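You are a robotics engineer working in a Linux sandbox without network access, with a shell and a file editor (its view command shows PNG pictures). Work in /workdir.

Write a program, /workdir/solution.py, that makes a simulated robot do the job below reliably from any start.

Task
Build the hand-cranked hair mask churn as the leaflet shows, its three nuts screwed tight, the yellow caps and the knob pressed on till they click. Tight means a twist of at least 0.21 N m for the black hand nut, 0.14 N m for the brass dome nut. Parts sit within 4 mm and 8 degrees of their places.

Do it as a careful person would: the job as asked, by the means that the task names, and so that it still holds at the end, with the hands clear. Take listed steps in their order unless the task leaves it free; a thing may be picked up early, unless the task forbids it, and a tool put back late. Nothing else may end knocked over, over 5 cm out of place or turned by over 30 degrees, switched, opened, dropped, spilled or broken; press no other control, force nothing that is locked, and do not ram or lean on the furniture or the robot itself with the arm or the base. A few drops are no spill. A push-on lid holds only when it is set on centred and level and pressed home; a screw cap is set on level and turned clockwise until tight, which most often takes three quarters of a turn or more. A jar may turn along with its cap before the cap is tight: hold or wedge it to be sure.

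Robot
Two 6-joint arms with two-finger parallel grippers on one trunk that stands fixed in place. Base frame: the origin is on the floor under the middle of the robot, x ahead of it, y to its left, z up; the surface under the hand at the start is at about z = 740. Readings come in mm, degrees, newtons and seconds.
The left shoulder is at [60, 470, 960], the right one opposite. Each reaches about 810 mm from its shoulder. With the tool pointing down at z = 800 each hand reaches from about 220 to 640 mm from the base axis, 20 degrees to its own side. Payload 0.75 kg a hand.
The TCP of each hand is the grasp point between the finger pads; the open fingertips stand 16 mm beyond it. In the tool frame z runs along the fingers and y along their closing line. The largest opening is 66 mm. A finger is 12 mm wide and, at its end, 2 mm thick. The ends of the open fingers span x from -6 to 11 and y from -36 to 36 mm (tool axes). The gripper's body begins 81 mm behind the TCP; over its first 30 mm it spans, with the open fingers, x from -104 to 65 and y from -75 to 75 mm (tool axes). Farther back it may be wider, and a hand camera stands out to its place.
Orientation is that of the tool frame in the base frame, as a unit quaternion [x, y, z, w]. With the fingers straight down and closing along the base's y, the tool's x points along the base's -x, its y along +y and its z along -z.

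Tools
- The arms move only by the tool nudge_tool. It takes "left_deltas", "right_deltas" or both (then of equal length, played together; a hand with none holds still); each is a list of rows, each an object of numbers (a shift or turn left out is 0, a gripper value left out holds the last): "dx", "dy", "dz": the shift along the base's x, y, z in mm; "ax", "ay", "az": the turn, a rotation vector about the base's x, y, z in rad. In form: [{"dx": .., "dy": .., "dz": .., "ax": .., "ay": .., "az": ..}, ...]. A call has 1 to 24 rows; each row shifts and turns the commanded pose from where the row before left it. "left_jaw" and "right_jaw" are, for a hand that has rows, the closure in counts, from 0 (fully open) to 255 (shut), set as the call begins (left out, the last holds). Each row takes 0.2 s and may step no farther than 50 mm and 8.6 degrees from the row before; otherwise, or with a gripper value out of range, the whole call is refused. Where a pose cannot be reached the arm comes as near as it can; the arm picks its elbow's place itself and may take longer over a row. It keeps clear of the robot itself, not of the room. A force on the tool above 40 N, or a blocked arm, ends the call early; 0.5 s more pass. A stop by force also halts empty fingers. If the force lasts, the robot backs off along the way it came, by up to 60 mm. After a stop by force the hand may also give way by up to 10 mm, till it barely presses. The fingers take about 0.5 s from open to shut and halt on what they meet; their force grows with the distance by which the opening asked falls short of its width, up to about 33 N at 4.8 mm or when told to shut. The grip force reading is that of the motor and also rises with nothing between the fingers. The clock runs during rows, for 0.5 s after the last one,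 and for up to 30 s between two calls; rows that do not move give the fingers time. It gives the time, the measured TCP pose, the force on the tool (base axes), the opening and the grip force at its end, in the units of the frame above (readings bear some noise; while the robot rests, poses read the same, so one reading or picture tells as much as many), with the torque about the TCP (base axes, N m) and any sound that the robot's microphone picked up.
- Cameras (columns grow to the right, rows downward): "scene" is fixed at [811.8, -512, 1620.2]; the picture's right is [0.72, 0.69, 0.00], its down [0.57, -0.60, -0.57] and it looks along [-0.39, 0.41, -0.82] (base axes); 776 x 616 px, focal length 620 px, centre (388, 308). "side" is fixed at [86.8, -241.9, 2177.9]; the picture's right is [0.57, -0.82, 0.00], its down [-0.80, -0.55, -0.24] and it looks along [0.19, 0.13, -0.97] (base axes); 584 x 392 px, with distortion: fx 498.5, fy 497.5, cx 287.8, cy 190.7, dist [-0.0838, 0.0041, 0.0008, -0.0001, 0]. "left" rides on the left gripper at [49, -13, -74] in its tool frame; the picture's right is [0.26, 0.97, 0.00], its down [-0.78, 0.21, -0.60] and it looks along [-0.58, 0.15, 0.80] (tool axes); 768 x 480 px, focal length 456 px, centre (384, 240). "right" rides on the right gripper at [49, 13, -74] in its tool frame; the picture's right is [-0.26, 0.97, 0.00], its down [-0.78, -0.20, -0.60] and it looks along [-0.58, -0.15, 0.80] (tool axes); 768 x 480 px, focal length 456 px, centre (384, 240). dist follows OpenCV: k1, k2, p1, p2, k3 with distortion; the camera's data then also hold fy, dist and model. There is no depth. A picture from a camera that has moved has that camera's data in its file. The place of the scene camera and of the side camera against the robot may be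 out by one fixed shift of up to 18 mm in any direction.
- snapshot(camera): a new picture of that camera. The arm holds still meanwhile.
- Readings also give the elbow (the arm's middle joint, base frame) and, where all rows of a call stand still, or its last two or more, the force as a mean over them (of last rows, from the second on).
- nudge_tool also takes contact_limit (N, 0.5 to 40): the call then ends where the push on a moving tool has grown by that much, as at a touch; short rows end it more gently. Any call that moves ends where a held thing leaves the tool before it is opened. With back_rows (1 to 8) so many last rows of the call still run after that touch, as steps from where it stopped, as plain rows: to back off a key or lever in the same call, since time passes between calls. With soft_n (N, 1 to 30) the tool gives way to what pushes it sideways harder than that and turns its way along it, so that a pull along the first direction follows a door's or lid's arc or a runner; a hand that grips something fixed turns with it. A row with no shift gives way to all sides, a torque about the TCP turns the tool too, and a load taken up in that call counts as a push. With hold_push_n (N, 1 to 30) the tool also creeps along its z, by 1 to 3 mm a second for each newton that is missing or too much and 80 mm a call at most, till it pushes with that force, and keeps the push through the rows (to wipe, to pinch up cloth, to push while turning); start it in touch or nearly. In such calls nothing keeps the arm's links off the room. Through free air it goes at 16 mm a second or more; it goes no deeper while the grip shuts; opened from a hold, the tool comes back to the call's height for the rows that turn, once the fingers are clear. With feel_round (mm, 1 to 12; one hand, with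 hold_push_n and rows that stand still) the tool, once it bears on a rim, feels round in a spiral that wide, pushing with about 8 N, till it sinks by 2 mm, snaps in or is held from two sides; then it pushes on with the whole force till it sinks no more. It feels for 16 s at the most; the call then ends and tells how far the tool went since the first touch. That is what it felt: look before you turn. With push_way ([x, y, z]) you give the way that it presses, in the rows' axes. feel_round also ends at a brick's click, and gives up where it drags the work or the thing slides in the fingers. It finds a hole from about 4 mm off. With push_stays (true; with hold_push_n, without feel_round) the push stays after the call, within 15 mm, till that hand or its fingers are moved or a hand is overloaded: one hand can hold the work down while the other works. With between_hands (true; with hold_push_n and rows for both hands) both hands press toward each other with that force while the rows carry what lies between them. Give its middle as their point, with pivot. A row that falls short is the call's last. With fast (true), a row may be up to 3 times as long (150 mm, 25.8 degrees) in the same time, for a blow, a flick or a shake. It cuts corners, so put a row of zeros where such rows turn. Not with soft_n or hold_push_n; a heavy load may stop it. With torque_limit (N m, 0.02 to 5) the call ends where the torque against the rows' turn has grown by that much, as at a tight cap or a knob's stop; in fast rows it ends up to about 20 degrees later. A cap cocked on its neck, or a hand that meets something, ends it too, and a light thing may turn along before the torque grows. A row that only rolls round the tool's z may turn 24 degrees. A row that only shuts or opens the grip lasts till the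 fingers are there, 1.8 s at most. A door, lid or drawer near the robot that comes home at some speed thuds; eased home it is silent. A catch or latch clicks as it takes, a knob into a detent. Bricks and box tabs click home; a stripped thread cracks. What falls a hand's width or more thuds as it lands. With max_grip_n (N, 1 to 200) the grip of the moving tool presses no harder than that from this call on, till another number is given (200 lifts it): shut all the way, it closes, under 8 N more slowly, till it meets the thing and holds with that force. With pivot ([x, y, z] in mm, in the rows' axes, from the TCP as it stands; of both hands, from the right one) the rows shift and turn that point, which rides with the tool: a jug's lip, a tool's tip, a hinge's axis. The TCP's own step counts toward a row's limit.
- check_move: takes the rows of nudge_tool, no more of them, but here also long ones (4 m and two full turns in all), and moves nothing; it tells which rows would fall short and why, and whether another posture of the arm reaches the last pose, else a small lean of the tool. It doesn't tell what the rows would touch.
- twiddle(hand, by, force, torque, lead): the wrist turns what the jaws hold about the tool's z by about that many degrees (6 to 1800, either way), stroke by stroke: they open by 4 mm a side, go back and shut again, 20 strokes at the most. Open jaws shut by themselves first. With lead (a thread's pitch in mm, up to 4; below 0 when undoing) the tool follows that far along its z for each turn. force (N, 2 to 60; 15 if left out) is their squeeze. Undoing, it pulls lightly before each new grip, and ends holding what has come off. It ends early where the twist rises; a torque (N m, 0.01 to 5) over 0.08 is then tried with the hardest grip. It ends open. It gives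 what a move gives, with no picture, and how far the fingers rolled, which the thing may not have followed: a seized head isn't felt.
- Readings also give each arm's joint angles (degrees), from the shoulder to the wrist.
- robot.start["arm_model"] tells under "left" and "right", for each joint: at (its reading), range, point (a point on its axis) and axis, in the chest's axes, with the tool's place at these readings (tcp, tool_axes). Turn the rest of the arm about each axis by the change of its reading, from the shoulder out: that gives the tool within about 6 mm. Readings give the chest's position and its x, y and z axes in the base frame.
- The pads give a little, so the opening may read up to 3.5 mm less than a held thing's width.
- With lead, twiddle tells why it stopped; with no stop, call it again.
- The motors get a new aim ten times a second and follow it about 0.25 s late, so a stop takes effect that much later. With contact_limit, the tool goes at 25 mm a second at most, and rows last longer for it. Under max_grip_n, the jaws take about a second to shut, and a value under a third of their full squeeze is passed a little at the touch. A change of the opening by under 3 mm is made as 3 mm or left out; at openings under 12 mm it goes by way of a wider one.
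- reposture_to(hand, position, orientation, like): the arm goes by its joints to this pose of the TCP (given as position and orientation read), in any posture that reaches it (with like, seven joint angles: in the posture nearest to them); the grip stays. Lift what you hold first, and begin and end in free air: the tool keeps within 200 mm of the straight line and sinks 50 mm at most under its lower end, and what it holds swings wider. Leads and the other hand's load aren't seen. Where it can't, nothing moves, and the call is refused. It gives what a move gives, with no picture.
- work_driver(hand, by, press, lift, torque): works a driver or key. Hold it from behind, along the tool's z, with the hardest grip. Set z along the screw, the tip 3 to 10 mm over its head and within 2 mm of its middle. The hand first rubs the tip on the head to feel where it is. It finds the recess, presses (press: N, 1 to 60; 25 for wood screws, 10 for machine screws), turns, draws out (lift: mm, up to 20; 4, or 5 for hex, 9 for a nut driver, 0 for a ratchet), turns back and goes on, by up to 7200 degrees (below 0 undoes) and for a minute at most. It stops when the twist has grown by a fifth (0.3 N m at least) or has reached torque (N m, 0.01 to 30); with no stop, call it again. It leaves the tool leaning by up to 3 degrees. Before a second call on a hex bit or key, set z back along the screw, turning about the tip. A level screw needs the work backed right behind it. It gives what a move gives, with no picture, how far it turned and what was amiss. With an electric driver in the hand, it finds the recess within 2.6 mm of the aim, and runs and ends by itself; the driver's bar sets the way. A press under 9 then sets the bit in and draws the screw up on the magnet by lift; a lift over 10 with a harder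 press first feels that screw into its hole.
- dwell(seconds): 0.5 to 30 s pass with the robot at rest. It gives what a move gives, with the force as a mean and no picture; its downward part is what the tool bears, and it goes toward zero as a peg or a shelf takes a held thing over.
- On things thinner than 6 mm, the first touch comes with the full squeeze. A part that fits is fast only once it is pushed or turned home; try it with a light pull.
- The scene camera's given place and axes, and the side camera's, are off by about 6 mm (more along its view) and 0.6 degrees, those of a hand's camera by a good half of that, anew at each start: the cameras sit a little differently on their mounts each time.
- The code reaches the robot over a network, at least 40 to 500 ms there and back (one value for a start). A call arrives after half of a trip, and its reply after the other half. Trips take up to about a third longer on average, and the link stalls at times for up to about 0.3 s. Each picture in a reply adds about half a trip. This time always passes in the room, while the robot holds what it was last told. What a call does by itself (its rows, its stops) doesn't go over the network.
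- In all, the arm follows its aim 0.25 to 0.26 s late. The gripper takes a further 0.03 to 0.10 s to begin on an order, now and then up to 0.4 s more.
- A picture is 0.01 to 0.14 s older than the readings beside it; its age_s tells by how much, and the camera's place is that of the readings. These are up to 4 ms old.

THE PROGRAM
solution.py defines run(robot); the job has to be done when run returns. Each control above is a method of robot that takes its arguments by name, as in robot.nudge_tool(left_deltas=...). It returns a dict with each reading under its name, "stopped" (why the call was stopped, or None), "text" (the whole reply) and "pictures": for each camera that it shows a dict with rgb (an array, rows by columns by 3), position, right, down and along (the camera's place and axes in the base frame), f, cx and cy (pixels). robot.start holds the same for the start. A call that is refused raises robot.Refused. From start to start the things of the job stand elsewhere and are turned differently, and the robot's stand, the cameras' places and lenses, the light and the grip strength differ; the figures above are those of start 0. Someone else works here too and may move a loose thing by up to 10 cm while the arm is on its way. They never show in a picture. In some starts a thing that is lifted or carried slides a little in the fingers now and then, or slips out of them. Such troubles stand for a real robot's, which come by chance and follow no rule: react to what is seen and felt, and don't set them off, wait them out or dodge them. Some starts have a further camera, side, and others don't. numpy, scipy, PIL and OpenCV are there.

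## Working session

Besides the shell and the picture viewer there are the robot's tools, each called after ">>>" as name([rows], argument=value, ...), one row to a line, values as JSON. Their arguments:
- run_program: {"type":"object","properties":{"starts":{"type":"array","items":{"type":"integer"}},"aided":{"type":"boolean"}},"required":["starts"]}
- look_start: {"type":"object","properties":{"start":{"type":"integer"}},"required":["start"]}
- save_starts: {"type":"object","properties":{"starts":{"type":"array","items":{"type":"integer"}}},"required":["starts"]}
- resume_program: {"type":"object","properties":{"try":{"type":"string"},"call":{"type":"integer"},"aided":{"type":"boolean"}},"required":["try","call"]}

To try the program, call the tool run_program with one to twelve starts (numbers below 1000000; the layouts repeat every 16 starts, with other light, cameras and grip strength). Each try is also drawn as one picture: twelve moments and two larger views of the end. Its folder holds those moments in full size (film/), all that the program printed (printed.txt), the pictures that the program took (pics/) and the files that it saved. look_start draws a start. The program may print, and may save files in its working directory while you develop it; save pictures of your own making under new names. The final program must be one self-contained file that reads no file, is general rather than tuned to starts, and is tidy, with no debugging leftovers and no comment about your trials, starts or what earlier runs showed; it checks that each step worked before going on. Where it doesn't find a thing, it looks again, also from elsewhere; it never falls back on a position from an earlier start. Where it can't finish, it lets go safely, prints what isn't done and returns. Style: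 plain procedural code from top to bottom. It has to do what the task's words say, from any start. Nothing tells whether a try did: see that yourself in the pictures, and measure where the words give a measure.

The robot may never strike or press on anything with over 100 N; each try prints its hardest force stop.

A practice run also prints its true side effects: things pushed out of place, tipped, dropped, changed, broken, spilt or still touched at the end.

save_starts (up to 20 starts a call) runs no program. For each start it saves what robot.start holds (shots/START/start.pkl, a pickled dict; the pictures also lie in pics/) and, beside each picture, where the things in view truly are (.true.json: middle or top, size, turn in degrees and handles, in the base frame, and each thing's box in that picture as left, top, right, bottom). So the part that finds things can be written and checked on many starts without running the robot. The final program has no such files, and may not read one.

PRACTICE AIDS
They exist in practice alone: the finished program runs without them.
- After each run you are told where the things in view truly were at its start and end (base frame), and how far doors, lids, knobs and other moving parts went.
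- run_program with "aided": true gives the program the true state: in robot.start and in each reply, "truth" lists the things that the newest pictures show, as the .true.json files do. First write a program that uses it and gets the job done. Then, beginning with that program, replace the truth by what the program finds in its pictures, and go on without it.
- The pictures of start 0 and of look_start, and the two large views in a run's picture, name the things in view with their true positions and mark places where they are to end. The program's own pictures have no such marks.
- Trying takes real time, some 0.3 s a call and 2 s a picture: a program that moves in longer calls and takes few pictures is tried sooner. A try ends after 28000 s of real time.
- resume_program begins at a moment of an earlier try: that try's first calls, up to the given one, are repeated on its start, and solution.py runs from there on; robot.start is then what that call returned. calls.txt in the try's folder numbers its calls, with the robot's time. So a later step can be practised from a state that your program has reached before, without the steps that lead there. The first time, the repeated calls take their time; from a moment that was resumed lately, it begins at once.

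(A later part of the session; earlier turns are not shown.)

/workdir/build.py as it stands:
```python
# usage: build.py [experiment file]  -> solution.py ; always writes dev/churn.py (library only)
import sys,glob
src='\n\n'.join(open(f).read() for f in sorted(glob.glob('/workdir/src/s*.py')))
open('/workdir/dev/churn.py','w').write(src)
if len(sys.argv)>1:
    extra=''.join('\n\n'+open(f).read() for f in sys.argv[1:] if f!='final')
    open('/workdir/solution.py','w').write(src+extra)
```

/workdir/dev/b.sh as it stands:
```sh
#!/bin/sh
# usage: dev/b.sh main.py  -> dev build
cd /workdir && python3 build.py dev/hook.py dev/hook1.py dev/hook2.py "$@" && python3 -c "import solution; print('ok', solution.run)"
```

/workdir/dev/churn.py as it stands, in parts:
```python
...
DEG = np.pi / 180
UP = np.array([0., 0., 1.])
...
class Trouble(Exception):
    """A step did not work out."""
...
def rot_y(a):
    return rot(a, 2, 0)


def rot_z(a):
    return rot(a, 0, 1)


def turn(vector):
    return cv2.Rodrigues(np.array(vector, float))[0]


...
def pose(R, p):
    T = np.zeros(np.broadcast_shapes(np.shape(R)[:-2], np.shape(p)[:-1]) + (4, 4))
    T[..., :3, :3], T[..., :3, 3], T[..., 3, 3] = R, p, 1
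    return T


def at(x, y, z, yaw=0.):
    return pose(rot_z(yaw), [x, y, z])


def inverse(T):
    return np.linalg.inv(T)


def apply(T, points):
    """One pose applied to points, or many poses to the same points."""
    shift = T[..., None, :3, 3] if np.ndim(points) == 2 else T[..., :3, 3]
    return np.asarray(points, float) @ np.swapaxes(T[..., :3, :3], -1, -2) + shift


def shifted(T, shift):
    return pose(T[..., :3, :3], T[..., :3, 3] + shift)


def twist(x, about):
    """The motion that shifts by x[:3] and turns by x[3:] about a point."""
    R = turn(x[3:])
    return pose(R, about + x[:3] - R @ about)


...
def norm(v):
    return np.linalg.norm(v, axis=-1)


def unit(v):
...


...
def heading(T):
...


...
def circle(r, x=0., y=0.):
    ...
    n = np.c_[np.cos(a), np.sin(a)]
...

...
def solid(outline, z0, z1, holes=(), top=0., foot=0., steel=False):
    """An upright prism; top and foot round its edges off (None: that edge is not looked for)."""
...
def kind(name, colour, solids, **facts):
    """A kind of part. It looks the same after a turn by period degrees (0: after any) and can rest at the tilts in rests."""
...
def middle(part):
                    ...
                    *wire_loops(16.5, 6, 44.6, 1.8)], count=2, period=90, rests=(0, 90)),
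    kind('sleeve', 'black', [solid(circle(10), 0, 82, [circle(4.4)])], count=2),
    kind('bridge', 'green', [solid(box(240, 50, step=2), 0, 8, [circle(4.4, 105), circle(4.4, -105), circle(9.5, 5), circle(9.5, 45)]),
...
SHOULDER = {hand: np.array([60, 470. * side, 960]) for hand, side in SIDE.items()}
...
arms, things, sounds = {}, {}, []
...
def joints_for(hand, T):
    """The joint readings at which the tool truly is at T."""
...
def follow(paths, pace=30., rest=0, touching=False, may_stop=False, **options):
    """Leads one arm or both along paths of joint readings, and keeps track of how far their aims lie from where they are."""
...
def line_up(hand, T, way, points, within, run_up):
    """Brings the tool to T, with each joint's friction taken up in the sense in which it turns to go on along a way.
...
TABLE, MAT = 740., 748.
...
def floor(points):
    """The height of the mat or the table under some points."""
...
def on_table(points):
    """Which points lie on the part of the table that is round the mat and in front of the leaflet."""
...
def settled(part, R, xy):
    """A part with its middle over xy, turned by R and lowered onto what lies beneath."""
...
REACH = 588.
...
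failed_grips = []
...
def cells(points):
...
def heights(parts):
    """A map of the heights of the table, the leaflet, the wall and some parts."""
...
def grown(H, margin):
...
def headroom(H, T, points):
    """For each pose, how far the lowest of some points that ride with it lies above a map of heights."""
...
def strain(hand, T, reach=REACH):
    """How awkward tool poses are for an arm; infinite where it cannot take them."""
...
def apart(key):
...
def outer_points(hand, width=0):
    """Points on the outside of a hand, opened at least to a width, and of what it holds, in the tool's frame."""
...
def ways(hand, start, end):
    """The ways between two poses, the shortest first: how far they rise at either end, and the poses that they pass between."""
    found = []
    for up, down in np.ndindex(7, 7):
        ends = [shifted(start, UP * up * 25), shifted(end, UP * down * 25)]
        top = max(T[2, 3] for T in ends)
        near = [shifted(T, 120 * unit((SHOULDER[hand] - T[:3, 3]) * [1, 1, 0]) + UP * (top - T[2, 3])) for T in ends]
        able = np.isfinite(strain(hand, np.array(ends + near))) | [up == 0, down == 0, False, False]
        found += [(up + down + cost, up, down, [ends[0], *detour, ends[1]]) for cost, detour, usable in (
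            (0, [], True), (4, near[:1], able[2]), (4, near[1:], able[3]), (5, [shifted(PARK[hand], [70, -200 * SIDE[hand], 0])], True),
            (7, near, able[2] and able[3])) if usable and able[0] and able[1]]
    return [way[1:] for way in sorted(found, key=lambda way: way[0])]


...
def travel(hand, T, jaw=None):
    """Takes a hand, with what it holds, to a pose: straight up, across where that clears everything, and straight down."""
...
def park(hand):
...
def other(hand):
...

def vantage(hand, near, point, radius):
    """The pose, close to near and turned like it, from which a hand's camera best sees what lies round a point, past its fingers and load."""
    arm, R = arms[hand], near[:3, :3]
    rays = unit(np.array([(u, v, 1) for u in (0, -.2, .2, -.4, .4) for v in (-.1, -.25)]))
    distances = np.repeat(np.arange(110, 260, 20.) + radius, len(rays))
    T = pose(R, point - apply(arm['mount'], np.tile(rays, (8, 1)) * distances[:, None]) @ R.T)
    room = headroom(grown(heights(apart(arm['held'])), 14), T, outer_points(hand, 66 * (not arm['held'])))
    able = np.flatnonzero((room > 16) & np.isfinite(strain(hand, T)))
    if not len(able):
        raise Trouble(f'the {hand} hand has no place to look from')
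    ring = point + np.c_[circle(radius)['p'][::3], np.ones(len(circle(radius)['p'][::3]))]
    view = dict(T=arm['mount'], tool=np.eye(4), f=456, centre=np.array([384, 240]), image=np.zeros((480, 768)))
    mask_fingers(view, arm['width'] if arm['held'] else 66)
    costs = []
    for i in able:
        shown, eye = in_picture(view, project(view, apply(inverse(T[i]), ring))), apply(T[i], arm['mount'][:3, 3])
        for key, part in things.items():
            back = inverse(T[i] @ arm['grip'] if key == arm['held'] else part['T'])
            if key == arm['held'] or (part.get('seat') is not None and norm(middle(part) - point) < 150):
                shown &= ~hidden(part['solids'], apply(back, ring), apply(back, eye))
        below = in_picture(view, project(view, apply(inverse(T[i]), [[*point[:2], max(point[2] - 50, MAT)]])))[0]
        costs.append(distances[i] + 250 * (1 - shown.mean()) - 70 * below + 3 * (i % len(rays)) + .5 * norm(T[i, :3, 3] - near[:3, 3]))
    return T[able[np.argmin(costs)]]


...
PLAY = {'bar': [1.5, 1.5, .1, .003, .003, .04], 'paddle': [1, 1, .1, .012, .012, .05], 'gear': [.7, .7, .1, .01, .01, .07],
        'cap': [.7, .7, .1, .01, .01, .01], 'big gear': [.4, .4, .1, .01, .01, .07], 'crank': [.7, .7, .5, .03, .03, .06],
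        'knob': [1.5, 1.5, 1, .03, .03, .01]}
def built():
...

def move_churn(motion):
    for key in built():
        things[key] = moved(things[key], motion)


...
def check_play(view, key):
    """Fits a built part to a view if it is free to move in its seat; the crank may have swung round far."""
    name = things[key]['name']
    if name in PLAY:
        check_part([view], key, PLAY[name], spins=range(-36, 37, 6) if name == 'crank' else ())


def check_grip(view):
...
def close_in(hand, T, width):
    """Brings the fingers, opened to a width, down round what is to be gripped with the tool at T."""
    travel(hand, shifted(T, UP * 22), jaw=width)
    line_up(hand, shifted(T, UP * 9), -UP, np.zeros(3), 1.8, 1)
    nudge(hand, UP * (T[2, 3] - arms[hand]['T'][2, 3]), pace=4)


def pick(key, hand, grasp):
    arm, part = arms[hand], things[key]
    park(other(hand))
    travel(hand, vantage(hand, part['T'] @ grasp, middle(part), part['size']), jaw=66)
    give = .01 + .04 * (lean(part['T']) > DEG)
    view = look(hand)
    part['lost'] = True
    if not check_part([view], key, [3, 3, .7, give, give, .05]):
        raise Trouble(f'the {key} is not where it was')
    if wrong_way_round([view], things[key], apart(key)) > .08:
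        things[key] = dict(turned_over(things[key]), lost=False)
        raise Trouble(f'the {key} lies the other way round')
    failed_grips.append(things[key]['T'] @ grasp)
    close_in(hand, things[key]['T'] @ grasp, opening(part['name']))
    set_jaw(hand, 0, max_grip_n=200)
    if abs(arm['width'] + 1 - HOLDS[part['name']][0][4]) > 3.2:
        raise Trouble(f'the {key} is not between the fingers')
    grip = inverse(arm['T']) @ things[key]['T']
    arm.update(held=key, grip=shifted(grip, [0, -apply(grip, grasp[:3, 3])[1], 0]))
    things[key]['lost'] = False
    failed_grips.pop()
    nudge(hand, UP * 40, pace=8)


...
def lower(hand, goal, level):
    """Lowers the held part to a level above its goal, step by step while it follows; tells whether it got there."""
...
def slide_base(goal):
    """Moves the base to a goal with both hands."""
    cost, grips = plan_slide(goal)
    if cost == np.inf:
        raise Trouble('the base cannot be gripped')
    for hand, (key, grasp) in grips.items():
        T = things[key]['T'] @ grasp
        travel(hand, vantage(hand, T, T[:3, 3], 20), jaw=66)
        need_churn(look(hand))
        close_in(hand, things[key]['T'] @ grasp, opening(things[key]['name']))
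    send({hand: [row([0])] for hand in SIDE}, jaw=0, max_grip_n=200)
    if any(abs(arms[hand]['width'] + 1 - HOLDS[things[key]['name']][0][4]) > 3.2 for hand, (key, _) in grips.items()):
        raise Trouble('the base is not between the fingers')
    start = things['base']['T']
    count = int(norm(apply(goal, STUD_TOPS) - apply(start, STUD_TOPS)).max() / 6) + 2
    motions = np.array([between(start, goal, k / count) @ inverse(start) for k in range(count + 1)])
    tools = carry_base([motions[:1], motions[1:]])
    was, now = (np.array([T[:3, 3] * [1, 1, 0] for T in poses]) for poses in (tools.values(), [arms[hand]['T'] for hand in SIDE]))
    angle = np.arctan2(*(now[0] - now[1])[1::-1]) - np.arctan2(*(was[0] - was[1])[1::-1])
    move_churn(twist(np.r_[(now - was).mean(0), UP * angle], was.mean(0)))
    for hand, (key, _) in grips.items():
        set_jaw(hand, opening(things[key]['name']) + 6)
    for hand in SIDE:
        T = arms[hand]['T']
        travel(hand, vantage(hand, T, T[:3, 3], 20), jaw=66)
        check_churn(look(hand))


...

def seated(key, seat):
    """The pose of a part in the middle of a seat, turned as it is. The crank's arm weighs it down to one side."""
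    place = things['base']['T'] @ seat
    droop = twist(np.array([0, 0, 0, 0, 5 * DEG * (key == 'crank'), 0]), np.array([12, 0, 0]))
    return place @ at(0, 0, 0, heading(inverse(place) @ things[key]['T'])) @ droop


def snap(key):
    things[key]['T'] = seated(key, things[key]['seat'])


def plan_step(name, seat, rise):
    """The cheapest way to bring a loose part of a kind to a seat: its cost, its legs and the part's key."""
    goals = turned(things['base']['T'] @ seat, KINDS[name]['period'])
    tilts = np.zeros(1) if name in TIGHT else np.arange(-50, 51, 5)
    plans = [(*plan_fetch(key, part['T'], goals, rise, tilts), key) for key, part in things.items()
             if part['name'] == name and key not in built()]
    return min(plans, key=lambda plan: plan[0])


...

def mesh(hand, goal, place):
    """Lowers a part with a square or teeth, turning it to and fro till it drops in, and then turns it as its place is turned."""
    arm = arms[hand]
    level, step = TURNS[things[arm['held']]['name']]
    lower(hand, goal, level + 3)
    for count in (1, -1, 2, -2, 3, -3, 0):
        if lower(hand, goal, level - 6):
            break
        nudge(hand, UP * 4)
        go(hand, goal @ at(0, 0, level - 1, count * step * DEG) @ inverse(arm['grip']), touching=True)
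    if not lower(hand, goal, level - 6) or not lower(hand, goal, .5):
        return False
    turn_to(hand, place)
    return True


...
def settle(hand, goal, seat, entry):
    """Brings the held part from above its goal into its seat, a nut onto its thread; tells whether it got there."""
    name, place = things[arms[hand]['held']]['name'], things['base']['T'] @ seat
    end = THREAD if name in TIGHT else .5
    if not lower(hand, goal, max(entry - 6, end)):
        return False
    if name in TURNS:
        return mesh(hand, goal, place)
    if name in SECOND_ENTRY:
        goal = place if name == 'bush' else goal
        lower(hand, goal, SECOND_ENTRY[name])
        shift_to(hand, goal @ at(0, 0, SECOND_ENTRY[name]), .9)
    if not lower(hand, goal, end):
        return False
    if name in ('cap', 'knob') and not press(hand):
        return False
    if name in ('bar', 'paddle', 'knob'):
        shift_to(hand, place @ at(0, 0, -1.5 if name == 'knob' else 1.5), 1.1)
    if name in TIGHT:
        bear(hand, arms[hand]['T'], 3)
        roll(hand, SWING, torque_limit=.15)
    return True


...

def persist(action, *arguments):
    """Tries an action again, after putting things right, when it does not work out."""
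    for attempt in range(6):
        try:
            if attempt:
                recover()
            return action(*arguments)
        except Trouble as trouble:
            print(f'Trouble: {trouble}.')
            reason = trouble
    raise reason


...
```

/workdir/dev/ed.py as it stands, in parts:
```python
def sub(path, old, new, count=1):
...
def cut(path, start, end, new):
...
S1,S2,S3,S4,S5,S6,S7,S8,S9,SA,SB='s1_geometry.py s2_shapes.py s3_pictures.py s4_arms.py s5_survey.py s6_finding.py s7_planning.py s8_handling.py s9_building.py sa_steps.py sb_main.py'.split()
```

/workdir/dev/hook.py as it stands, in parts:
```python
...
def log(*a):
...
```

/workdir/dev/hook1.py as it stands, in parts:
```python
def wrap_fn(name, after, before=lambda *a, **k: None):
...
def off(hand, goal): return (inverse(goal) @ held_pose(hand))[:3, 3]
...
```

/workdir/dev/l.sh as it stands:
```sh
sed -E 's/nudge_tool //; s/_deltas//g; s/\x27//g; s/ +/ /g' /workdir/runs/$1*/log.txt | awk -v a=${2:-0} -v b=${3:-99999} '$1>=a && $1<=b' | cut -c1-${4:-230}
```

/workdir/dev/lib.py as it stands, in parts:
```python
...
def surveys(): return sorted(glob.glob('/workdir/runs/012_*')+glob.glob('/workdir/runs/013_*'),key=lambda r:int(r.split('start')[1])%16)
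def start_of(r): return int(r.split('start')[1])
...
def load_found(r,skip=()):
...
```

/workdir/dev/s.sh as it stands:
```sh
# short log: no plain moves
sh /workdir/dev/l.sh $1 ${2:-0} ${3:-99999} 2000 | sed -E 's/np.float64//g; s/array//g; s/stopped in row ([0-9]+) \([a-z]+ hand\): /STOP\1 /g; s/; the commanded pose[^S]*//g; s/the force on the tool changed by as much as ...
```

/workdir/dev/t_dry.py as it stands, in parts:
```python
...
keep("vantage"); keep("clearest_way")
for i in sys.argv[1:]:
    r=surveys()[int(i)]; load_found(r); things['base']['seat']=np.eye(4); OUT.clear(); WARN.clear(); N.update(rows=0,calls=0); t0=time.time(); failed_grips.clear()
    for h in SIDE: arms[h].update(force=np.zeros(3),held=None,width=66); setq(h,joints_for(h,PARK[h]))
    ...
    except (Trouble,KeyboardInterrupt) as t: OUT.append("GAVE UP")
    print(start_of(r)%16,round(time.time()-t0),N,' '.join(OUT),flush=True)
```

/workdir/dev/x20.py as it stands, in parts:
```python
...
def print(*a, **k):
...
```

```bash
cd /workdir; sh dev/s.sh 034_start0 386 462 170; sh dev/s.sh 034_start0 784 849 170
```

```text
386 churn True ((0.77), 643) [-0.2 0.2 -0.9] [-0.1 -0. -0.2] z -1.6
386 slid [ 463.2 -129.9 747.9] [463.2 -29.9 747.9] [461.7 -28.6 746.4] 577 592
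386 plan bridge [461.7 -28.6] 3.3 [(right, (3.3), tilt, 10, ([461.7, -28.3, 846.4]))]
389 part bridge True 0.89 [0.8 0.7 0.1] [ 0.1 -0.1 0. ] at [-63. 101.9 9.1] tool [-93.8 19.5 148.8]
393 {right: 1, max_grip_n: 200, right_jaw: 255} t=962 r p=[ 354.9 -109.4 771.2] F=[-1.7 -1.4 5.1] w=49.5 g=33.6 
402 hover 45 [ 0.2 -0.7 48.6]
403 grip True ((0.82), 420) [ 0.6 -0. 0.5] [-0.1 -0.2 -0. ]
405 churn True ((0.68), 908) [ 0.2 -0.4 1.3] [ 0.1 -0. 0.1] z -0.3
405 watch [0.4 1. 3.5] [ 0.4 -0.2 0.1]
410 hover 45 [ 0.1 0.5 45.6]
411 grip True ((0.84), 419) [ 0. 0. -0.] [0. 0. 0.]
413 churn True ((0.68), 950) [-0.8 -0.4 -2.1] [-0.4 0.2 0.1] z -0.2
413 watch [-1. 0.5 -1.7] [-0.2 0.2 0. ]
419 hover 45 [ 0.4 -0.5 47.2]
420 grip True ((0.83), 419) [0. 0. 0.] [-0. 0. 0.]
422 churn True ((0.66), 891) [ 1.2 -1. -1. ] [-0.1 -0.1 0.1] z -0.7
422 watch [ 2.1 -1.4 0.4] [ 0.2 -0.2 -0. ]
424 hover 45 [-0.1 0.6 43.8]
425 grip True ((0.84), 419) [0. 0. 0.] [-0. 0. 0.]
427 churn True ((0.7), 898) [-1.2 -0.5 -1.2] [-0.3 0.2 -0.1] z -0.6
427 watch [-1. -0.1 -1. ] [-0.1 0.1 -0.2]
427 aimed bridge right [-0.5 -0.2 44.1] mine [ -0.5 -0.4 179.6] yaw 0.0 tilt 0.2 true [ -1. -1. 180.] yaw -1.0 tilt 0 z [144. 216.] | host | cam [-72.5 10.8 80. ]
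429 lower 31 True [-0.7 -0.4 32.1] [ 2.7 1.8 -1.1]
431 lower 24 True [-0.5 -1. 25.3] [ 0.6 0.9 -0.1]
432 shifted [ 0.1 -0.5 3.8]
435 lower 0.5 False [ 0.9 -1.8 12.3] [-5.4 -6.1 9.7]
439 hover 45 [-0.3 -0.3 45.6]
440 grip True ((0.76), 435) [-0.2 0. -1.3] [-0.1 -2.7 0.2]
442 churn True ((0.68), 956) [-0.1 -0.5 0.3] [-0.2 0.1 0.1] z 0.0
442 watch [-0.8 -0.8 1.4] [-0.4 0.2 0.2]
443 hover 45 [-0. 0.3 46.5]
444 grip True ((0.79), 435) [-0. 0. 0.1] [-0. -0. 0.]
446 churn True ((0.69), 912) [ 1.1 0.5 -1.6] [ 0.2 -0.1 0. ] z -0.4
446 watch [ 0.3 0.8 -0.8] [ 0.3 -0.1 -0. ]
446 aimed bridge right [-0.1 0.5 46.9] mine [ 0.1 0.5 182.4] yaw 0.0 tilt 0.2 true [ -1. 0. 182.] yaw -1.0 tilt 0 z [147. 218.] | host | cam [-68.4 11.2 82.4]
448 lower 31 True [-1. 1.1 30. ] [-2.4 -2.9 -1.1]
449 lower 24 True [-1.7 0.9 24.5] [ 0.4 1.1 -0.2]
452 shifted [ 0.2 -0.6 -1.3]
456 lower 0.5 True [ 1.4 -0.5 2.9] [-2.3 -2. 0.1]
462 churn True ((0.7), 1172) [ 0.3 0.6 -0.4] [-0.2 -0. -0.1] z -0.0
462 part bridge True 0.84 [ 0.1 0.2 -0.3] [ 0. -0.1 0. ] at [ 0.2 -0.1 99.7] tool [-36.7 10. 86.5]
462 verify bridge 0.84 mine [ 0. -0. 135.5] yaw 0.4 tilt 0.0 true [ 0. -1. 135.] yaw 0.0 tilt 0 z [100. 171.]
462 DONE 6 bridge t=1118 08:28
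462 plan nut [461.9 -28. ] 5.8 [(right, (0.6), tilt, -5, ([284., 0., 740.])), (left, (2.2), tilt, 0, ([463.2, 77.1, 855.8]))]
784 churn True ((0.64), 860) [-0.2 0.4 0.2] [-0. 0.1 -0.4] z -0.6
784 part bush True 0.76 [-0. 0.7 -1. ] [-0.1 -0.1 0. ] at [ 5.7 0. 100.5] tool [ -8.6 -13.2 47.6]
784 verify bush 0.76 mine [ 5. -0. 108.8] yaw -74.9 tilt 0.0 true [ 5. 0. 108.] yaw -43.0 tilt 0 z [101. 116.]
784 DONE 10 bush t=1863 08:52
784 plan bush 2 [461. -28.1] 3.4 [(left, (3.4), tilt, -30, ([461.7, 17. , 848.9]))]
788 part bush 2 True 0.74 [-0.4 0.1 0. ] [-1. -0.7 -0.6] at [209.8 167.9 -3.5] tool [ 20.6 -15.7 37.4]
792 {left: 1, max_grip_n: 200, left_jaw: 255} t=1886 l p=[287.8 184.5 765.9] F=[-2.2 2.1 5.8] w=26.1 g=33.2 
796 grip True ((0.69), 174) [ 0.6 0.2 -0.4] [-0.1 -0.4 -0.2]
796 churn True ((0.67), 714) [-0. -0.5 -0.3] [-0.1 0. 0.1] z -0.8
796 part paddle True 0.64 [ 0.4 -0.8 0. ] [-0.4 -0.3 -4. ] at [44.7 -0.9 34. ] tool [ 42.4 36.6 116.4]
800 hover 41 [-0.8 -0.2 42.9]
801 grip True ((0.64), 177) [-0.2 -0. 0.2] [-0.1 -0.1 -0.4]
801 churn True ((0.54), 808) [0.1 0.4 0.2] [ 0. -0. -0.1] z -0.6
806 hover 41 [-0.2 -0. 41.2]
807 grip True ((0.62), 180) [-0. 0.1 -0. ] [-0.1 -0.2 -0.5]
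807 churn True ((0.55), 798) [0.1 0.2 0.1] [ 0. -0. -0.1] z -0.5
807 aimed bush 2 left [-0.2 0.2 41.1] mine [ 45.4 -0.6 149.8] yaw 24.7 tilt 0.2 true [ 46. -1. 149.] yaw 175.0 tilt 0 z [141. 156.] | host mine [45.2 -0.8 85.5] yaw -95.5
809 lower 27 True [-1.1 0.4 27.8] [-6.1 4.7 -0.4]
812 lower 9.5 True [-0.6 -0.7 7.8] [ 0.9 -0.8 1.8]
812 shifted [-0.6 -0.7 -1.7]
813 lower 0.5 False [-1. -0.5 6.8] [-1.8 4.3 7.8]
817 grip True ((0.7), 174) [ 0.2 -0. -0.2] [0.2 0.2 0.8]
817 churn True ((0.67), 688) [-0.2 -0.1 0. ] [0. 0. 0.2] z -0.5
817 part paddle True 0.68 [0.4 0.3 0. ] [ 0.3 -0.3 0.4] at [45. -1.4 34. ] tool [ 45.4 35.4 116.9]
820 hover 41 [-0.2 0.2 42.7]
821 grip True ((0.65), 178) [-0.2 0. 0.2] [-0.2 -0.3 -0.7]
821 churn True ((0.53), 804) [0. 0.2 0.3] [ 0. -0. -0.] z -0.2
821 aimed bush 2 left [-0.3 0.3 42.1] mine [ 45. -0.3 150.9] yaw 25.4 tilt 0.3 true [ 46. -1. 150.] yaw 176.0 tilt 1 z [143. 158.] | host mine [45.2 -0.9 85.5] yaw -95.1 
823 lower 27 True [-0.6 0.5 26.5] [ 1.2 -1.9 1.1]
825 lower 9.5 True [-0.3 -0. 10.3] [0.6 0. 1.5]
825 shifted [-0.3 -0. 0.8]
827 lower 0.5 False [-0.8 -1.2 5.9] [-2.9 5. 9.9]
831 grip True ((0.67), 174) [ 0.2 -0.1 -0.3] [ 0.2 -0.1 1. ]
831 churn True ((0.68), 677) [ 0.4 -0.4 -0.4] [-0. -0. 0.] z -0.5
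831 part paddle True 0.67 [0.2 0. 0. ] [ 0.2 -0.2 0.2] at [45.1 -1.6 34. ] tool [ 44.6 37. 116.4]
836 hover 41 [-0.5 0. 42.2]
837 grip True ((0.65), 174) [-0.1 0. 0.2] [-0.2 0.1 -0.8]
837 churn True ((0.55), 801) [-0.2 0. 0.1] [ 0. -0. -0.1] z -0.4
837 aimed bush 2 left [-0.6 -0.1 41.9] mine [ 45.8 0. 150.6] yaw 25.6 tilt 0.4 true [ 46. -1. 150.] yaw 176.0 tilt 1 z [142. 157.] | host mine [45.1 -0.9 85.5] yaw -94.9 
839 lower 27 True [ 1.6 -0.3 27.3] [ 0.4 -0.7 2.2]
841 lower 9.5 True [ 2.1 -1.5 10.4] [ 0.5 -1.1 2. ]
843 shifted [ 0.2 0.1 -1.5]
844 lower 0.5 True [0.4 0.5 1.1] [-0.8 1. 4.2]
849 churn True ((0.58), 982) [0. 1. 0.1] [ 0.3 -0.1 -0.2] z -0.4
849 part bush 2 True 0.86 [-0. 0. 0.2] [0.1 0.1 0. ] at [ 45. 0. 101.7] tool [ 2.9 -6.3 39. ]
849 verify bush 2 0.86 mine [ 45. 0. 108.8] yaw 30.3 tilt 0.0 true [ 45. -1. 108.] yaw -180.0 tilt 0 z [101. 116.]
849 DONE 11 bush t=2011 08:56
849 plan gear [461.3 -27.2] 1.0 [(right, (1.0), tilt, 15, ([461.2, -22.4, 863.7]))]
```

```bash
cd /workdir; sh dev/s.sh 034_start0 597 715 150 | cut -c1-150
```

```text
597 churn True ((0.59), 336) [-0.6 0.2 -0.1] [0. 0.1 0.4] z -0.2
597 part nut True 0.85 [-0. 0. -0.1] [0.1 0. 1.7] at [105. 0. 107.9] tool [-3.2 5.9 48.9]
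597 verify nut 0.85 mine [105. 0. 116.] yaw -147.3 tilt 0.0
597 DONE 7 nut t=1438 08:38
597 plan nut 2 [460.3 -27.3] 5.5 [(right, (2.0), tilt, -30, ([ 326., -132., 748.])), (right, (0.5), tilt, 0, ([ 459.9, -132.5, 855.6]))]
602 part nut 2 True 0.68 [-1.4 -0.1 -0.3] [-1.7 1.8 0.3] at [-142.9 161.7 -3.6] tool [ 8. 3.7 43.1]
608 {right: 1, max_grip_n: 200, right_jaw: 255} t=1468 r p=[ 289.1 -175.4 765.3] F=[-0.7 0.2 6.9] w=28.6 g=33.4 
611 grip True ((0.7), 195) [-0.3 0. -0.1] [-0.1 0.2 -0.3]
613 hover 9 [-0.1 0.2 9.3]
614 lower -1 True [-0.5 0.6 -0.3] [-2.9 -4.1 3.3]
619 part nut 2 True 0.76 [-0.2 -1.3 0. ] [ 0. 0. -0.1] at [-107.3 133.4 0.2] tool [-1.5 17.5 44.5]
623 {right: 1, max_grip_n: 200, right_jaw: 255} t=1502 r p=[ 321.9 -140.7 768. ] F=[-3.8 -3.3 3.6] w=28.7 g=33.0 
626 grip True ((0.77), 167) [-0.2 -0.1 0.4] [-0.2 -0.1 0.1]
626 churn True ((0.78), 363) [ 1.5 -0.1 -1.3] [-0.3 -0.1 -0.2] z -1.6
631 hover 20 [ 0.1 0.3 21.6]
632 grip True ((0.79), 167) [0. 0. 0.] [-0. 0.1 -0.1]
632 churn True ((0.79), 285) [-0.2 -0.2 -0.3] [-0. 0. 0.] z -1.9
632 aimed nut 2 right [ 0.3 0.1 21.9] mine [-104.7 0.1 137.9] yaw 0.3 tilt 0.2 | host | cam [-14.4 47. 92.7]
636 lower 7 True [-0.6 0. 9.2] [-4.7 -5.8 12.6]
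638 lower 7 True [-0.5 0. 9.2] [-5.3 -5.8 10.4]
639 bear 3 [-105.6 0.1 116.7] [-5.4 -5.6 6.9]
640 {right: 7, torque_limit: 0.15} t=1541 r p=[ 456.3 -134.2 883.1] F=[1.9 1.7 2.1] w=28.5 g=33.3 
640 roll 140.6 [ 0.2 0.2 -0.3 -0.3 -0.8] M [0.21, -0.05, 0.02] tilt 0.5 True
643 roll -299.3 [ 0. 0.4 -0.2 -0.3 0.4] M [-0.04, 0.11, -0.02] tilt 1.0 True
644 churn True ((0.8), 237) [0.5 0.7 1.7] [ 0.2 -0.1 -0.5] z -0.2
644 part nut 2 True 0.74 [0.2 0. 0.6] [0.1 0.1 1.4] at [-105.8 -0.6 115.4] tool [-0.1 -0.4 14.9]
649 {right: 1, max_grip_n: 12, right_jaw: 255} t=1558 r p=[ 455.5 -136.3 882.7] F=[2.5 2.8 5.6] w=29.1 g=9.5 
650 {right: 19, torque_limit: 0.12} t=1563 r p=[ 455.7 -136.4 881.5] F=[-0.6 0.2 1.8] w=29.1 g=10.0 
650 roll 299.2 [-0. 0.4 -0.6 -0. 0.6] M [-0.06, 0.23, 0.06] tilt 0.7 True
652 roll -299.3 [ 0. -0. 0.6 -0.2 -0.4] M [0.04, -0.04, 0.0] tilt 0.9 True
653 churn True ((0.79), 233) [-0.7 -0.8 -0.3] [-0. 0.1 -0. ] z -0.5
653 part nut 2 True 0.76 [-0.3 -0.6 -1.1] [ 0.1 0.1 15.1] at [-105.6 -0.7 114.6] tool [ 0.5 -1.2 15.1]
658 {right: 1, max_grip_n: 12, right_jaw: 255} t=1579 r p=[ 454.8 -136.4 879.9] F=[-0.6 -0.2 0.6] w=28.1 g=9.3 
659 {right: 19, torque_limit: 0.12} t=1584 r p=[ 455.2 -136.8 879. ] F=[-2.4 -1.6 1.1] w=28.1 g=9.9 
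659 roll 299.0 [-0.2 0.3 -0.4 0.2 0.5] M [0.17, -0.12, 0.04] tilt 0.5 True
661 roll -298.8 [-0. 0. 0.2 -0.3 -0.1] M [-0.12, 0.11, 0.03] tilt 0.6 True
662 churn True ((0.8), 225) [0.3 0.8 0.6] [ 0.1 -0.1 0.2] z 0.1
662 part nut 2 True 0.61 [ 0.5 0.6 -0.7] [ 0. 0. -0.9] at [-105.7 -0.6 113.4] tool [ 1.1 -2. 15.1]
667 {right: 1, max_grip_n: 12, right_jaw: 255} t=1599 r p=[ 455.8 -136.4 881.4] F=[-4.1 -3.5 0.6] w=29.1 g=10.1 
668 {right: 19, torque_limit: 0.12} t=1605 r p=[ 456.2 -134.4 880.8] F=[5.5 5.1 0.2] w=28.1 g=10.0 
668 roll 299.5 [ 0.1 0.3 -0.4 0.1 0.1] M [-0.14, 0.06, 0.07] tilt 0.2 True
670 roll -298.7 [-0.1 -0. 0.9 -0.2 -0.1] M [-0.02, -0.06, 0.01] tilt 0.9 True
671 churn True ((0.81), 226) [ 0.1 -0.3 -0.4] [-0. 0. -0.1] z -0.3
671 part nut 2 True 0.78 [-0.2 -0.2 -1.3] [ 0. 0. -1.8] at [-105.6 -0.6 112.5] tool [-0.3 -2.3 14.9]
678 {right: 1, max_grip_n: 12, right_jaw: 255} t=1626 r p=[ 454.2 -136.5 878.4] F=[-2.1 -1.6 0.5] w=29.3 g=9.5 
679 {right: 19, torque_limit: 0.12} t=1631 r p=[ 455.3 -137.4 877.6] F=[1.2 1. 6.1] w=29.3 g=9.5 
679 roll 299.3 [-0.1 0.3 -0.4 -0. 0.3] M [-0.17, 0.11, 0.03] tilt 0.5 True
681 roll -298.6 [-0. 0. -0. -0.1 -0. ] M [-0.07, 0.11, -0.02] tilt 0.5 True
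682 churn True ((0.8), 248) [-0.1 -0. 0.2] [ 0. -0. 0.1] z -0.1
682 part nut 2 True 0.63 [ 0.1 -0. -0.8] [0.1 0. 2. ] at [-105.6 -0.6 111.5] tool [ 0.5 -1. 17. ]
683 {right: 1, max_grip_n: 12, right_jaw: 255} t=1640 r p=[ 454.3 -136.4 876.4] F=[0.5 0.1 0.8] w=29.3 g=9.5 
684 {right: 19, torque_limit: 0.12} t=1645 r p=[ 455.1 -137.3 875.6] F=[-0.9 -1.2 0.8] w=29.3 g=10.3 
684 roll 298.8 [-0.1 0.1 -0. -0. 0. ] M [0.2, -0.08, 0.01] tilt 0.6 True
686 roll -299.2 [ 0. -0. -0.1 -0.1 0.1] M [-0.03, 0.06, -0.02] tilt 0.6 True
687 churn True ((0.81), 238) [ 0.2 -0.1 0.1] [ 0. 0. -0.1] z -0.0
687 part nut 2 True 0.74 [-0.1 -0.1 -1.1] [ 0. 0. -12.1] at [-105.6 -0.5 110.3] tool [ 0.4 -1.2 16.1]
692 {right: 1, max_grip_n: 12, right_jaw: 255} t=1661 r p=[ 454.8 -136.7 877.6] F=[-3.5 -2.6 1.7] w=28.2 g=10.0 
693 {right: 19, torque_limit: 0.12} t=1666 r p=[ 455.3 -136.8 876.4] F=[1.3 0.2 4.4] w=28.1 g=9.4 
693 roll 299.3 [-0.1 0.2 -0.2 0.1 0.1] M [0.02, -0.02, 0.04] tilt 0.5 True
695 roll -298.8 [-0. 0. 0.1 -0.4 0.1] M [-0.07, 0.16, 0.02] tilt 0.8 True
696 churn True ((0.8), 247) [ 0.2 -0.3 -0.2] [-0. 0. -0.2] z -0.2
696 part nut 2 True 0.77 [-0.1 -0.2 -1.1] [ 0. 0. 13.8] at [-105.6 -0.6 109.4] tool [ 1. -1.7 16.9]
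701 {right: 1, max_grip_n: 12, right_jaw: 255} t=1682 r p=[ 456.4 -136.4 877.4] F=[2.7 2.7 6.3] w=28.8 g=9.9 
702 {right: 19, torque_limit: 0.12} t=1687 r p=[ 453.9 -133.5 876.1] F=[3.4 3.6 2. ] w=28.2 g=9.9 STOP17 the torque grew by the amount asked
702 roll 251.3 [ 0.4 0.3 -0.3 0. 0.3] M [-0.02, -0.06, -0.18] tilt 0.6 False
704 roll -250.0 [ 0.1 0.1 -0.4 -0.5 0.4] M [-0.11, 0.13, 0.02] tilt 1.2 True
705 churn True ((0.81), 262) [-0.3 -0.5 -0.2] [-0.1 0. -0.1] z -0.4
705 part nut 2 True 0.71 [-0.4 -0.3 -0.8] [ 0. 0.1 -12.7] at [-105.6 -0.6 108.6] tool [-2.3 0.6 19.9]
710 {right: 1, max_grip_n: 200, right_jaw: 255} t=1701 r p=[ 455. -136.8 877.4] F=[-3.5 -1.7 1.8] w=27.8 g=32.8 
711 {right: 24, torque_limit: 0.3} t=1707 r p=[ 455. -136.8 877.3] F=[0.9 0. 2.6] w=27.8 g=32.7 STOP10 the torque grew by the amount asked
711 roll 10.9 [ 0. -0. 0.1 -0.2 -0.1] M [-0.32, 0.18, 0.0] tilt 0.4 False
715 churn True ((0.65), 553) [-0.2 -0.3 -0.1] [-0. 0. 0.3] z -0.5
715 part nut 2 True 0.7 [ 0.3 -0.3 0.3] [ 0.1 0. -0.8] at [-105.3 -0.3 108.3] tool [ 10.2 -23.6 48.4]
715 verify nut 2 0.7 mine [-105. 0. 116.] yaw -136.0 tilt 0.0
715 DONE 8 nut t=1712 08:47
715 plan collar [461.5 -28.4] 2.9 [(right, (2.9), tilt, -25, ([461. , -73.3, 855.5]))]
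```

```bash
cd /workdir; sh dev/l.sh 034_start0 122 150 330; grep -l "slipped out" runs/*/log.txt runs/*/printed.txt 2>/dev/null; grep -h "left the tool" runs/*/log.txt | cut -c1-260 | head
```

```text
122 churn True (np.float64(0.77), 451) [-1. -0.3 -0.5] [-0.1 0.1 -0.3] z -0.3
122 slid [466.2 -52.5 747.9] [466.2 -40.5 747.9] [464.9 -39.3 747.7] 586 588
122 plan bar [464.9 -39.3] 3.2 [(left, np.float64(3.2), tilt, 20, array([465. , -14.2, 769.3]))]
123 {right: 21} t=329 r p=[ 281.9 -397.3 1042.4] F=[3.5 1. 0.1] w=65.6 g=0.1 
124 {left: 3} t=331 l p=[439.2 80. 916.6] F=[ 0.7 -1.1 -2.6] w=65.5 g=0.0 
125 {left: 20, left_jaw: 0} t=336 l p=[546.3 343.6 808.6] F=[ 0. -1.3 1.1] w=65.5 g=0.1 
126 part bar True 0.79 [-0.9 0.2 -0.5] [ 0.3 -0.1 -0.3] at [ 421. -113.6 -7.3] tool [-35.2 -33.3 68.3]
127 {left: 8, left_jaw: 185} t=339 l p=[595.3 384.3 802.2] F=[ 1.4 -0.3 1.8] w=18.3 g=0.0 
128 {left: 7} t=342 l p=[596.1 383.1 788.7] F=[ 1.6 -0.3 1.3] w=18.3 g=0.0 
129 {left: 3} t=343 l p=[595.7 383.2 779.6] F=[ 0.4 -0.8 1.9] w=18.3 g=0.1 
130 {left: 1, max_grip_n: 200, left_jaw: 255} t=345 l p=[595.8 383.4 779.3] F=[ 1.1 -0.9 4.4] w=4.5 g=33.0 
131 {left: 6} t=347 l p=[597.1 383.3 821. ] F=[ 1.3 -0.3 -4.4] w=4.5 g=33.4 
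132 {left: 24} t=350 l p=[577.3 262.6 859.8] F=[ 0.9 -0.5 0.3] w=0.0 g=24.1 stopped in row 6 (left hand): the held thing left the tool; the commanded pose is now the measured one 
132 PRINT Trouble: the bar has slipped out of the left hand.
133 {left: 1, left_jaw: 201} t=351 l p=[577.3 262.6 859.8] F=[ 1.7 -1.1 0.6] w=14.0 g=0.1 
134 {left: 3} t=352 l p=[576.4 263.4 906.6] F=[ 0.6 -1.5 -3.6] w=14.0 g=0.1 
135 {left: 24} t=358 l p=[ 285.8 402.3 1040.5] F=[ 4.1 -1.3 0.9] w=14.0 g=0.0 
136 {left: 16, left_jaw: 0} t=363 l p=[484. 266.7 935.8] F=[-4. 3.1 -0.9] w=66.0 g=0.0 
138 {left: 12, left_jaw: 0} t=367 l p=[434.7 325.7 936. ] F=[ 6.3 -2.4 -0.5] w=66.0 g=0.1 
140 {left: 16, left_jaw: 0} t=372 l p=[506.9 284.5 936.6] F=[-5.5 1.6 0. ] w=66.0 g=0.0 
142 {left: 14, left_jaw: 0} t=376 l p=[559.1 299.9 936.7] F=[-3.6 0.6 -0.7] w=66.0 g=0.0 
144 {left: 10, left_jaw: 0} t=380 l p=[485.5 178.7 937.4] F=[ 1.1 -0.5 -2.4] w=66.0 g=0.1 
146 {left: 21} t=386 l p=[ 286.1 403.7 1039.9] F=[ 3.3 -2. 0.7] w=66.0 g=0.1 
146 found bar 0.81 [600.9 321. 766.3] tilt 8 was [561.5 268. 840.7]
146 plan bar [464.9 -39.3] 3.6 [(left, np.float64(3.6), tilt, 20, array([465. , -14.2, 769.3]))]
147 {left: 24, left_jaw: 0} t=395 l p=[485.6 349.3 904.7] F=[-5.7 1. 0.7] w=66.0 g=0.1 
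148 {left: 11, left_jaw: 0} t=398 l p=[549.9 359.4 808.7] F=[-5. 0.1 2.2] w=66.0 g=0.1 
149 part bar True 0.72 [-0.1 -0. 0.1] [-0.7 0.4 -0.5] at [ 357.6 -135.8 -0.2] tool [13.6 54.8 68.5]
150 {left: 2} t=400 l p=[551. 359.6 835.6] F=[ 0.8 -0.1 -3.3] w=66.0 g=0.1 
runs/034_start0/log.txt
runs/034_start0/printed.txt
317   nudge_tool {'right_deltas': 11, 'torque_limit': 0.3} t=585 r p=[ 452.5 -143.7  885.4] F=[-0.6 -1.6 -0.9] w=0.0 g=23.2 stopped in row 3 (right hand): the held thing left the tool; the commanded pose is now the measured one right hand out of reach, approac
317 stroke 6 1144 [-11.6 -23.2  16. ] [-0.6 -1.6 -0.9] [0.11, -0.06, -0.03] stopped in row 3 (right hand): the held thing left the tool; the commanded pose is now the measured one t=585
281   nudge_tool {'right_deltas': 7} t=546 r p=[ 473.  -142.9  882.2] F=[-2.5 -2.7 -1. ] w=0.0 g=25.5 stopped in row 7 (right hand): the held thing left the tool; the commanded pose is now the measured one stopped in row 7 (right hand): the held thing left the
890   nudge_tool {'right_deltas': 18, 'torque_limit': 0.12} t=1918 r p=[437.9 -89.9 929.2] F=[-4.9 -4.6 -1.9] w=0.0 g=26.1 stopped in row 18 (right hand): the held thing left the tool; the commanded pose is now the measured one stops so far: 3, the hardest at 
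890 roll 280.4 [ 0.8  0.  -0.  -0.1  0.2] M [0.08, -0.11, -0.01] tilt 0.7 stopped in row 18 (right hand): the held thing left the tool; the commanded pose is now the measured one
132   nudge_tool {'left_deltas': 24} t=350 l p=[577.3 262.6 859.8] F=[ 0.9 -0.5  0.3] w=0.0 g=24.1 stopped in row 6 (left hand): the held thing left the tool; the commanded pose is now the measured one 
```

```bash
cd /workdir/dev; export OMP_NUM_THREADS=1; cat > /tmp/e2.py <<'E'
import sys; sys.path.insert(0,'/workdir/dev')
from ed import *
cut(S7,'def vantage(','    ring = point +','''def vantage(hand, near, point, radius):
    """The pose, close to near and turned like it if it can be, from which a hand's camera best sees what lies round a point."""
    arm, H = arms[hand], grown(heights(apart(arms[hand]['held'])), 14)
    rays = unit(np.array([(u, v, 1) for u in (0, -.2, .2, -.4, .4) for v in (-.1, -.25)]))
    distances = np.repeat(np.arange(110, 260, 20.) + radius, len(rays))
    tipping = np.cross(unit(np.r_[point[:2] - SHOULDER[hand][:2], 0]), UP)
    for yaw, tip in sorted(((yaw, tip) for yaw in range(-90, 91, 30) for tip in range(-30, 31, 15)), key=lambda a: np.hypot(a[0], 1.5 * a[1])):
        R = turn(tipping * tip * DEG) @ rot_z(yaw * DEG) @ near[:3, :3]
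        T = pose(R, point - apply(arm['mount'], np.tile(rays, (8, 1)) * distances[:, None]) @ R.T)
        able = np.flatnonzero((headroom(H, T, outer_points(hand, 66 * (not arm['held']))) > 16) & np.isfinite(strain(hand, T)))
        if len(able):
            break
    else:
        raise Trouble(f'the {hand} hand has no place to look from')
''')
sub(S7,"np.isfinite(strain(hand, np.array(ends + near)))","np.isfinite(strain(hand, np.array(ends + near), REACH + 9))")
sub(S8,'''    travel(hand, shifted(T, UP * 22), jaw=width)
    line_up(''','''    if norm((T - arms[hand]['T'])[:3, 3]) > 12:
        travel(hand, shifted(T, UP * 22), jaw=width)
    line_up(''')
sub(S8,'''    park(other(hand))
    travel(hand, vantage(hand, part['T'] @ grasp''','''    park(other(hand))
    failed_grips.append(part['T'] @ grasp)
    travel(hand, vantage(hand, part['T'] @ grasp''')
sub(S8,'''    failed_grips.append(things[key]['T'] @ grasp)
''','')
sub(S9,'''        raise Trouble('the base cannot be gripped')
''','''        raise Trouble('the base cannot be gripped')
    park('right')
''')
sub(S8,'''    name = things[key]['name']
    if name in PLAY:
''','''    name = things[key]['name']
    if name == 'crank':
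        snap(key)
    if name in PLAY:
''')
sub(S8,"'crank': [.7, .7, .5, .03, .03, .06]","'crank': [.6, .6, .4, .025, .025, .06]")
cut(SA,'def seated(','def plan_step','')
sub(S8,'''def move_churn(''','''def seated(key, seat):
    """The pose of a part in the middle of a seat, turned as it is. The crank's arm weighs it down to one side."""
    place = things['base']['T'] @ seat
    droop = twist(np.array([0, 0, 0, 0, 4 * DEG * (key == 'crank'), 0]), np.array([12, 0, 0]))
    return place @ at(0, 0, 0, heading(inverse(place) @ things[key]['T'])) @ droop


def snap(key):
    things[key]['T'] = seated(key, things[key]['seat'])


def move_churn(''')
sub(SA,'''def mesh(hand''','''def rub(hand, goal, level):
    """Rubs the held part, which has met a rim at a level above its goal, round in a spiral so that it can drop in."""
    spiral = [goal @ at(0, 0, level - 2.5, a) @ at(.17 * a, 0, 0, -a) for a in np.r_[np.arange(0, 12, .7), 0]]
    follow({hand: joints_for(hand, np.array(spiral) @ inverse(arms[hand]['grip']))}, touching=True)


def mesh(hand''')
sub(SA,'''    if not lower(hand, goal, end):
        return False
    if name in ('cap\'''','''    if name == 'bush' and not lower(hand, goal, end):
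        rub(hand, goal, 6.5)
    if not lower(hand, goal, end):
        return False
    if name in ('cap\'''')
sub(S2,"kind('sleeve', 'black', [solid(circle(10), 0, 82, [circle(4.4)])], count=2),","kind('sleeve', 'black', [solid(circle(10), 0, 82, [circle(4.4)])], count=2, rests=(0, 90)),")
E
python3 /tmp/e2.py; python3 ../build.py; grep -n "crank" ../runs/03[34]_*/log.txt | grep -E "verify|aimed knob" | cut -c1-250 | sed -E 's/aimed knob.*\| host//' | awk 'NR<=4 || NR%8==0' | head -20
(python3 t_dry.py 2 4 14 > /tmp/d1.txt 2>&1 &) ; python3 t_dry.py 3 > /tmp/d2.txt 2>&1; sleep 45; cat /tmp/d1.txt /tmp/d2.txt
```

```text
../runs/033_start12/log.txt:1313:982 verify crank 0.45 mine [-45.3  19.2 163. ] yaw 90.4 tilt 0.4 true [-44.  22. 162.] yaw -90.0 tilt 7 z [144. 179.]
../runs/033_start5/log.txt:1179:898 verify crank 0.47 mine [-43.6  18.8 163. ] yaw 86.1 tilt 0.1 true [-43.7  20.4 162. ] yaw -91.0 tilt 7 z [144. 179.]
../runs/034_start0/log.txt:1343:1018 verify crank 0.81 mine [-44.7  20.  162.7] yaw 90.1 tilt 6.8 true [-44.  21. 162.] yaw -90.0 tilt 7 z [144. 180.]
2 61 {'rows': 3745, 'calls': 529, 'strokes': 6} [456,-22,90] pot:L15 bar:L20 pad:L25 pad:L20 <<claw -3 line_up<close_in<pick<pick_>> sle:L5 sle:R10 sle:L5 [456,78,90] bri:L10 nut:R10 nut:L-0 [452,14,90] nut:R-25 nut:R-0 col:R-35 bus:L20 bus:L10 gea:R30 gea:R10 gea:L15 cap:R25 cap:R35 big:R15 cra:R20 [452,-66,90] dom:R-0 kno:R50
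4 78 {'rows': 3597, 'calls': 497, 'strokes': 12} [463,-39,90] pot:L20 bar:L20 pad:L30 pad:L20 <<claw -4 line_up<close_in<pick<pick_>> sle:L5 sle:R10 sle:L10 bri:R20 <<claw -4 line_up<close_in<pick<pick_>> nut:R-0 nut:L-0 nut:R-0 col:R10 bus:L30 bus:L-45 <<claw -10 line_up<close_in<pick<pick_>> gea:R15 gea:R-30 cap:R20 cap:R-110 cap:R50 big:R15 cra:R10 [459,-75,90] dom:R-0 kno:R-110 kno:R50
3 141 {'rows': 4372, 'calls': 568, 'strokes': 6} [512,40,-90] pot:L25 <<claw -56 line_up<close_in<slide_base<slide_>> [512,60,-90] bar:L20 pad:L20 <<claw -14 line_up<close_in<pick<pick_>> pad:L30 sle:L10 sle:L5 sle:R25 bri:R-25 bri:L-30 [524,-32,-100] nut:R-0 [513,60,-90] nut:L-0 col:L35 bus:L25 bus:L25 gea:R40 gea:R35 cap:R40 cap:R35 big:R20 big:L15 cra:R10 cra:L15 [509,-228,-90] dom:R-0 kno:R80 kno:R-50
```

```bash
cd /workdir/dev; export OMP_NUM_THREADS=1; cat > /tmp/e3.py <<'E'
import sys; sys.path.insert(0,'/workdir/dev')
from ed import *
sub(S8,"""    droop = twist(np.array([0, 0, 0, 0, 4 * DEG * (key == 'crank'), 0]), np.array([12, 0, 0]))
""","""    sag = 0 if key != 'crank' else 3 if 'dome nut' in built() else 7
    droop = twist(np.array([0, 0, 0, 0, sag * DEG, 0]), np.array([12, 0, 0]))
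""")
sub(SB,"for attempt in range(6):","for attempt in range(ATTEMPTS):")
sub(SB,"def persist(","""# ---------------------------------------------------------------- the job

ATTEMPTS = 6


def persist(""")
E
python3 /tmp/e3.py; cat >> hook2.py <<'E'
ATTEMPTS = 4
def _a(_, r, hand, goal, level): log('rub', off(hand, goal), arms[hand]['force'])
wrap_fn('rub', _a)
def _a(_, r, views, part, others):
    if part['name'] in ('cap', 'knob', 'dome nut'): log('wrong way', part['name'], round(r, 2), len(views))
wrap_fn('wrong_way_round', _a)
E
cat /tmp/d1.txt | tail -1; cd ..; python3 build.py; cd dev; python3 t_find.py 0 1 2>&1 | tail -3; python3 t_flip.py 0 1 | sed 's/np.float64//g'; cd ..; sh dev/b.sh dev/x20.py
```

```text
14 64 {'rows': 3491, 'calls': 487, 'strokes': 18} [463,-40,90] pot:L20 bar:L20 pad:L30 pad:L20 sle:L5 sle:R10 sle:L10 bri:R30 nut:R-0 nut:L-0 nut:R-0 col:R10 bus:R30 bus:L25 gea:R15 gea:R20 cap:R20 cap:R30 big:R15 cra:R10 [463,-80,90] dom:R-0 kno:R-90 kno:R50
96 41 
97 38 
0 knob 90 dir -29 [((0.72), 549), ((0.73), 371)] [(0.47, 0.57, 357), (0.31, 0.36, 363), (0.25, 0.35, 668)] | []
1 knob 90 dir -50 [((0.8), 671), ((0.79), 552)] [(0.33, 0.32, 297), (0.55, 0.64, 357), (0.34, 0.43, 556)] | [(-0.01, 0.35, 301)]
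1 cap 2 90 dir -92 [((0.66), 454), ((0.68), 356)] [(0.23, 0.36, 334), (0.27, 0.49, 338), (0.57, 0.87, 637)] | []
ok <function run at 0x7fc3f355b6a0>
```

```bash
cd /workdir/dev; export OMP_NUM_THREADS=1; python3 - <<'E'
s=open('t_dry.py').read()
s=s.replace("for i in sys.argv[1:]:\n    r=surveys()[int(i)]; load_found(r);","""def shake(seed):
    rng=np.random.default_rng(seed); notes=[]
    for k,p in list(things.items()):
        if k in('mat','base','bridge') or rng.random()>.3: continue
        for _ in range(200):
            tilt=rng.choice(p['rests']) if rng.random()<.5 else (90 if k=='knob' else 0)
            if tilt==54: tilt=0
            R=rot_z(rng.uniform(0,6.3))@rot_y(tilt*DEG)@rot_z(45*DEG*(tilt==90)); xy=middle(p)[:2]+rng.uniform(-70,70,2)
            q=settled(p,R,xy); W=apply(q['T'],q['skin']); H=grown(heights(apart(k)),8)
            if on_table(W).all() and (H[cells(W)]<=MAT+1).all() and np.ptp(floor(W))==0: things[k]=q; notes.append(f'{k}/{tilt}'); break
    return notes
for i in sys.argv[1:]:
    r=surveys()[int(i)%16]; load_found(r); notes=shake(int(i)) if int(i)>=16 else [];""")
s=s.replace("print(start_of(r)%16,","print(i,start_of(r)%16,notes,")
open('t_dry.py','w').write(s)
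E
cp churn.py /tmp/churn_keep.py; nohup nice -n 19 python3 t_dry.py $(seq 16 47) > /tmp/dry2.txt 2>&1 &
sleep 100; cat /tmp/dry2.txt
```

```text
(no output)
```

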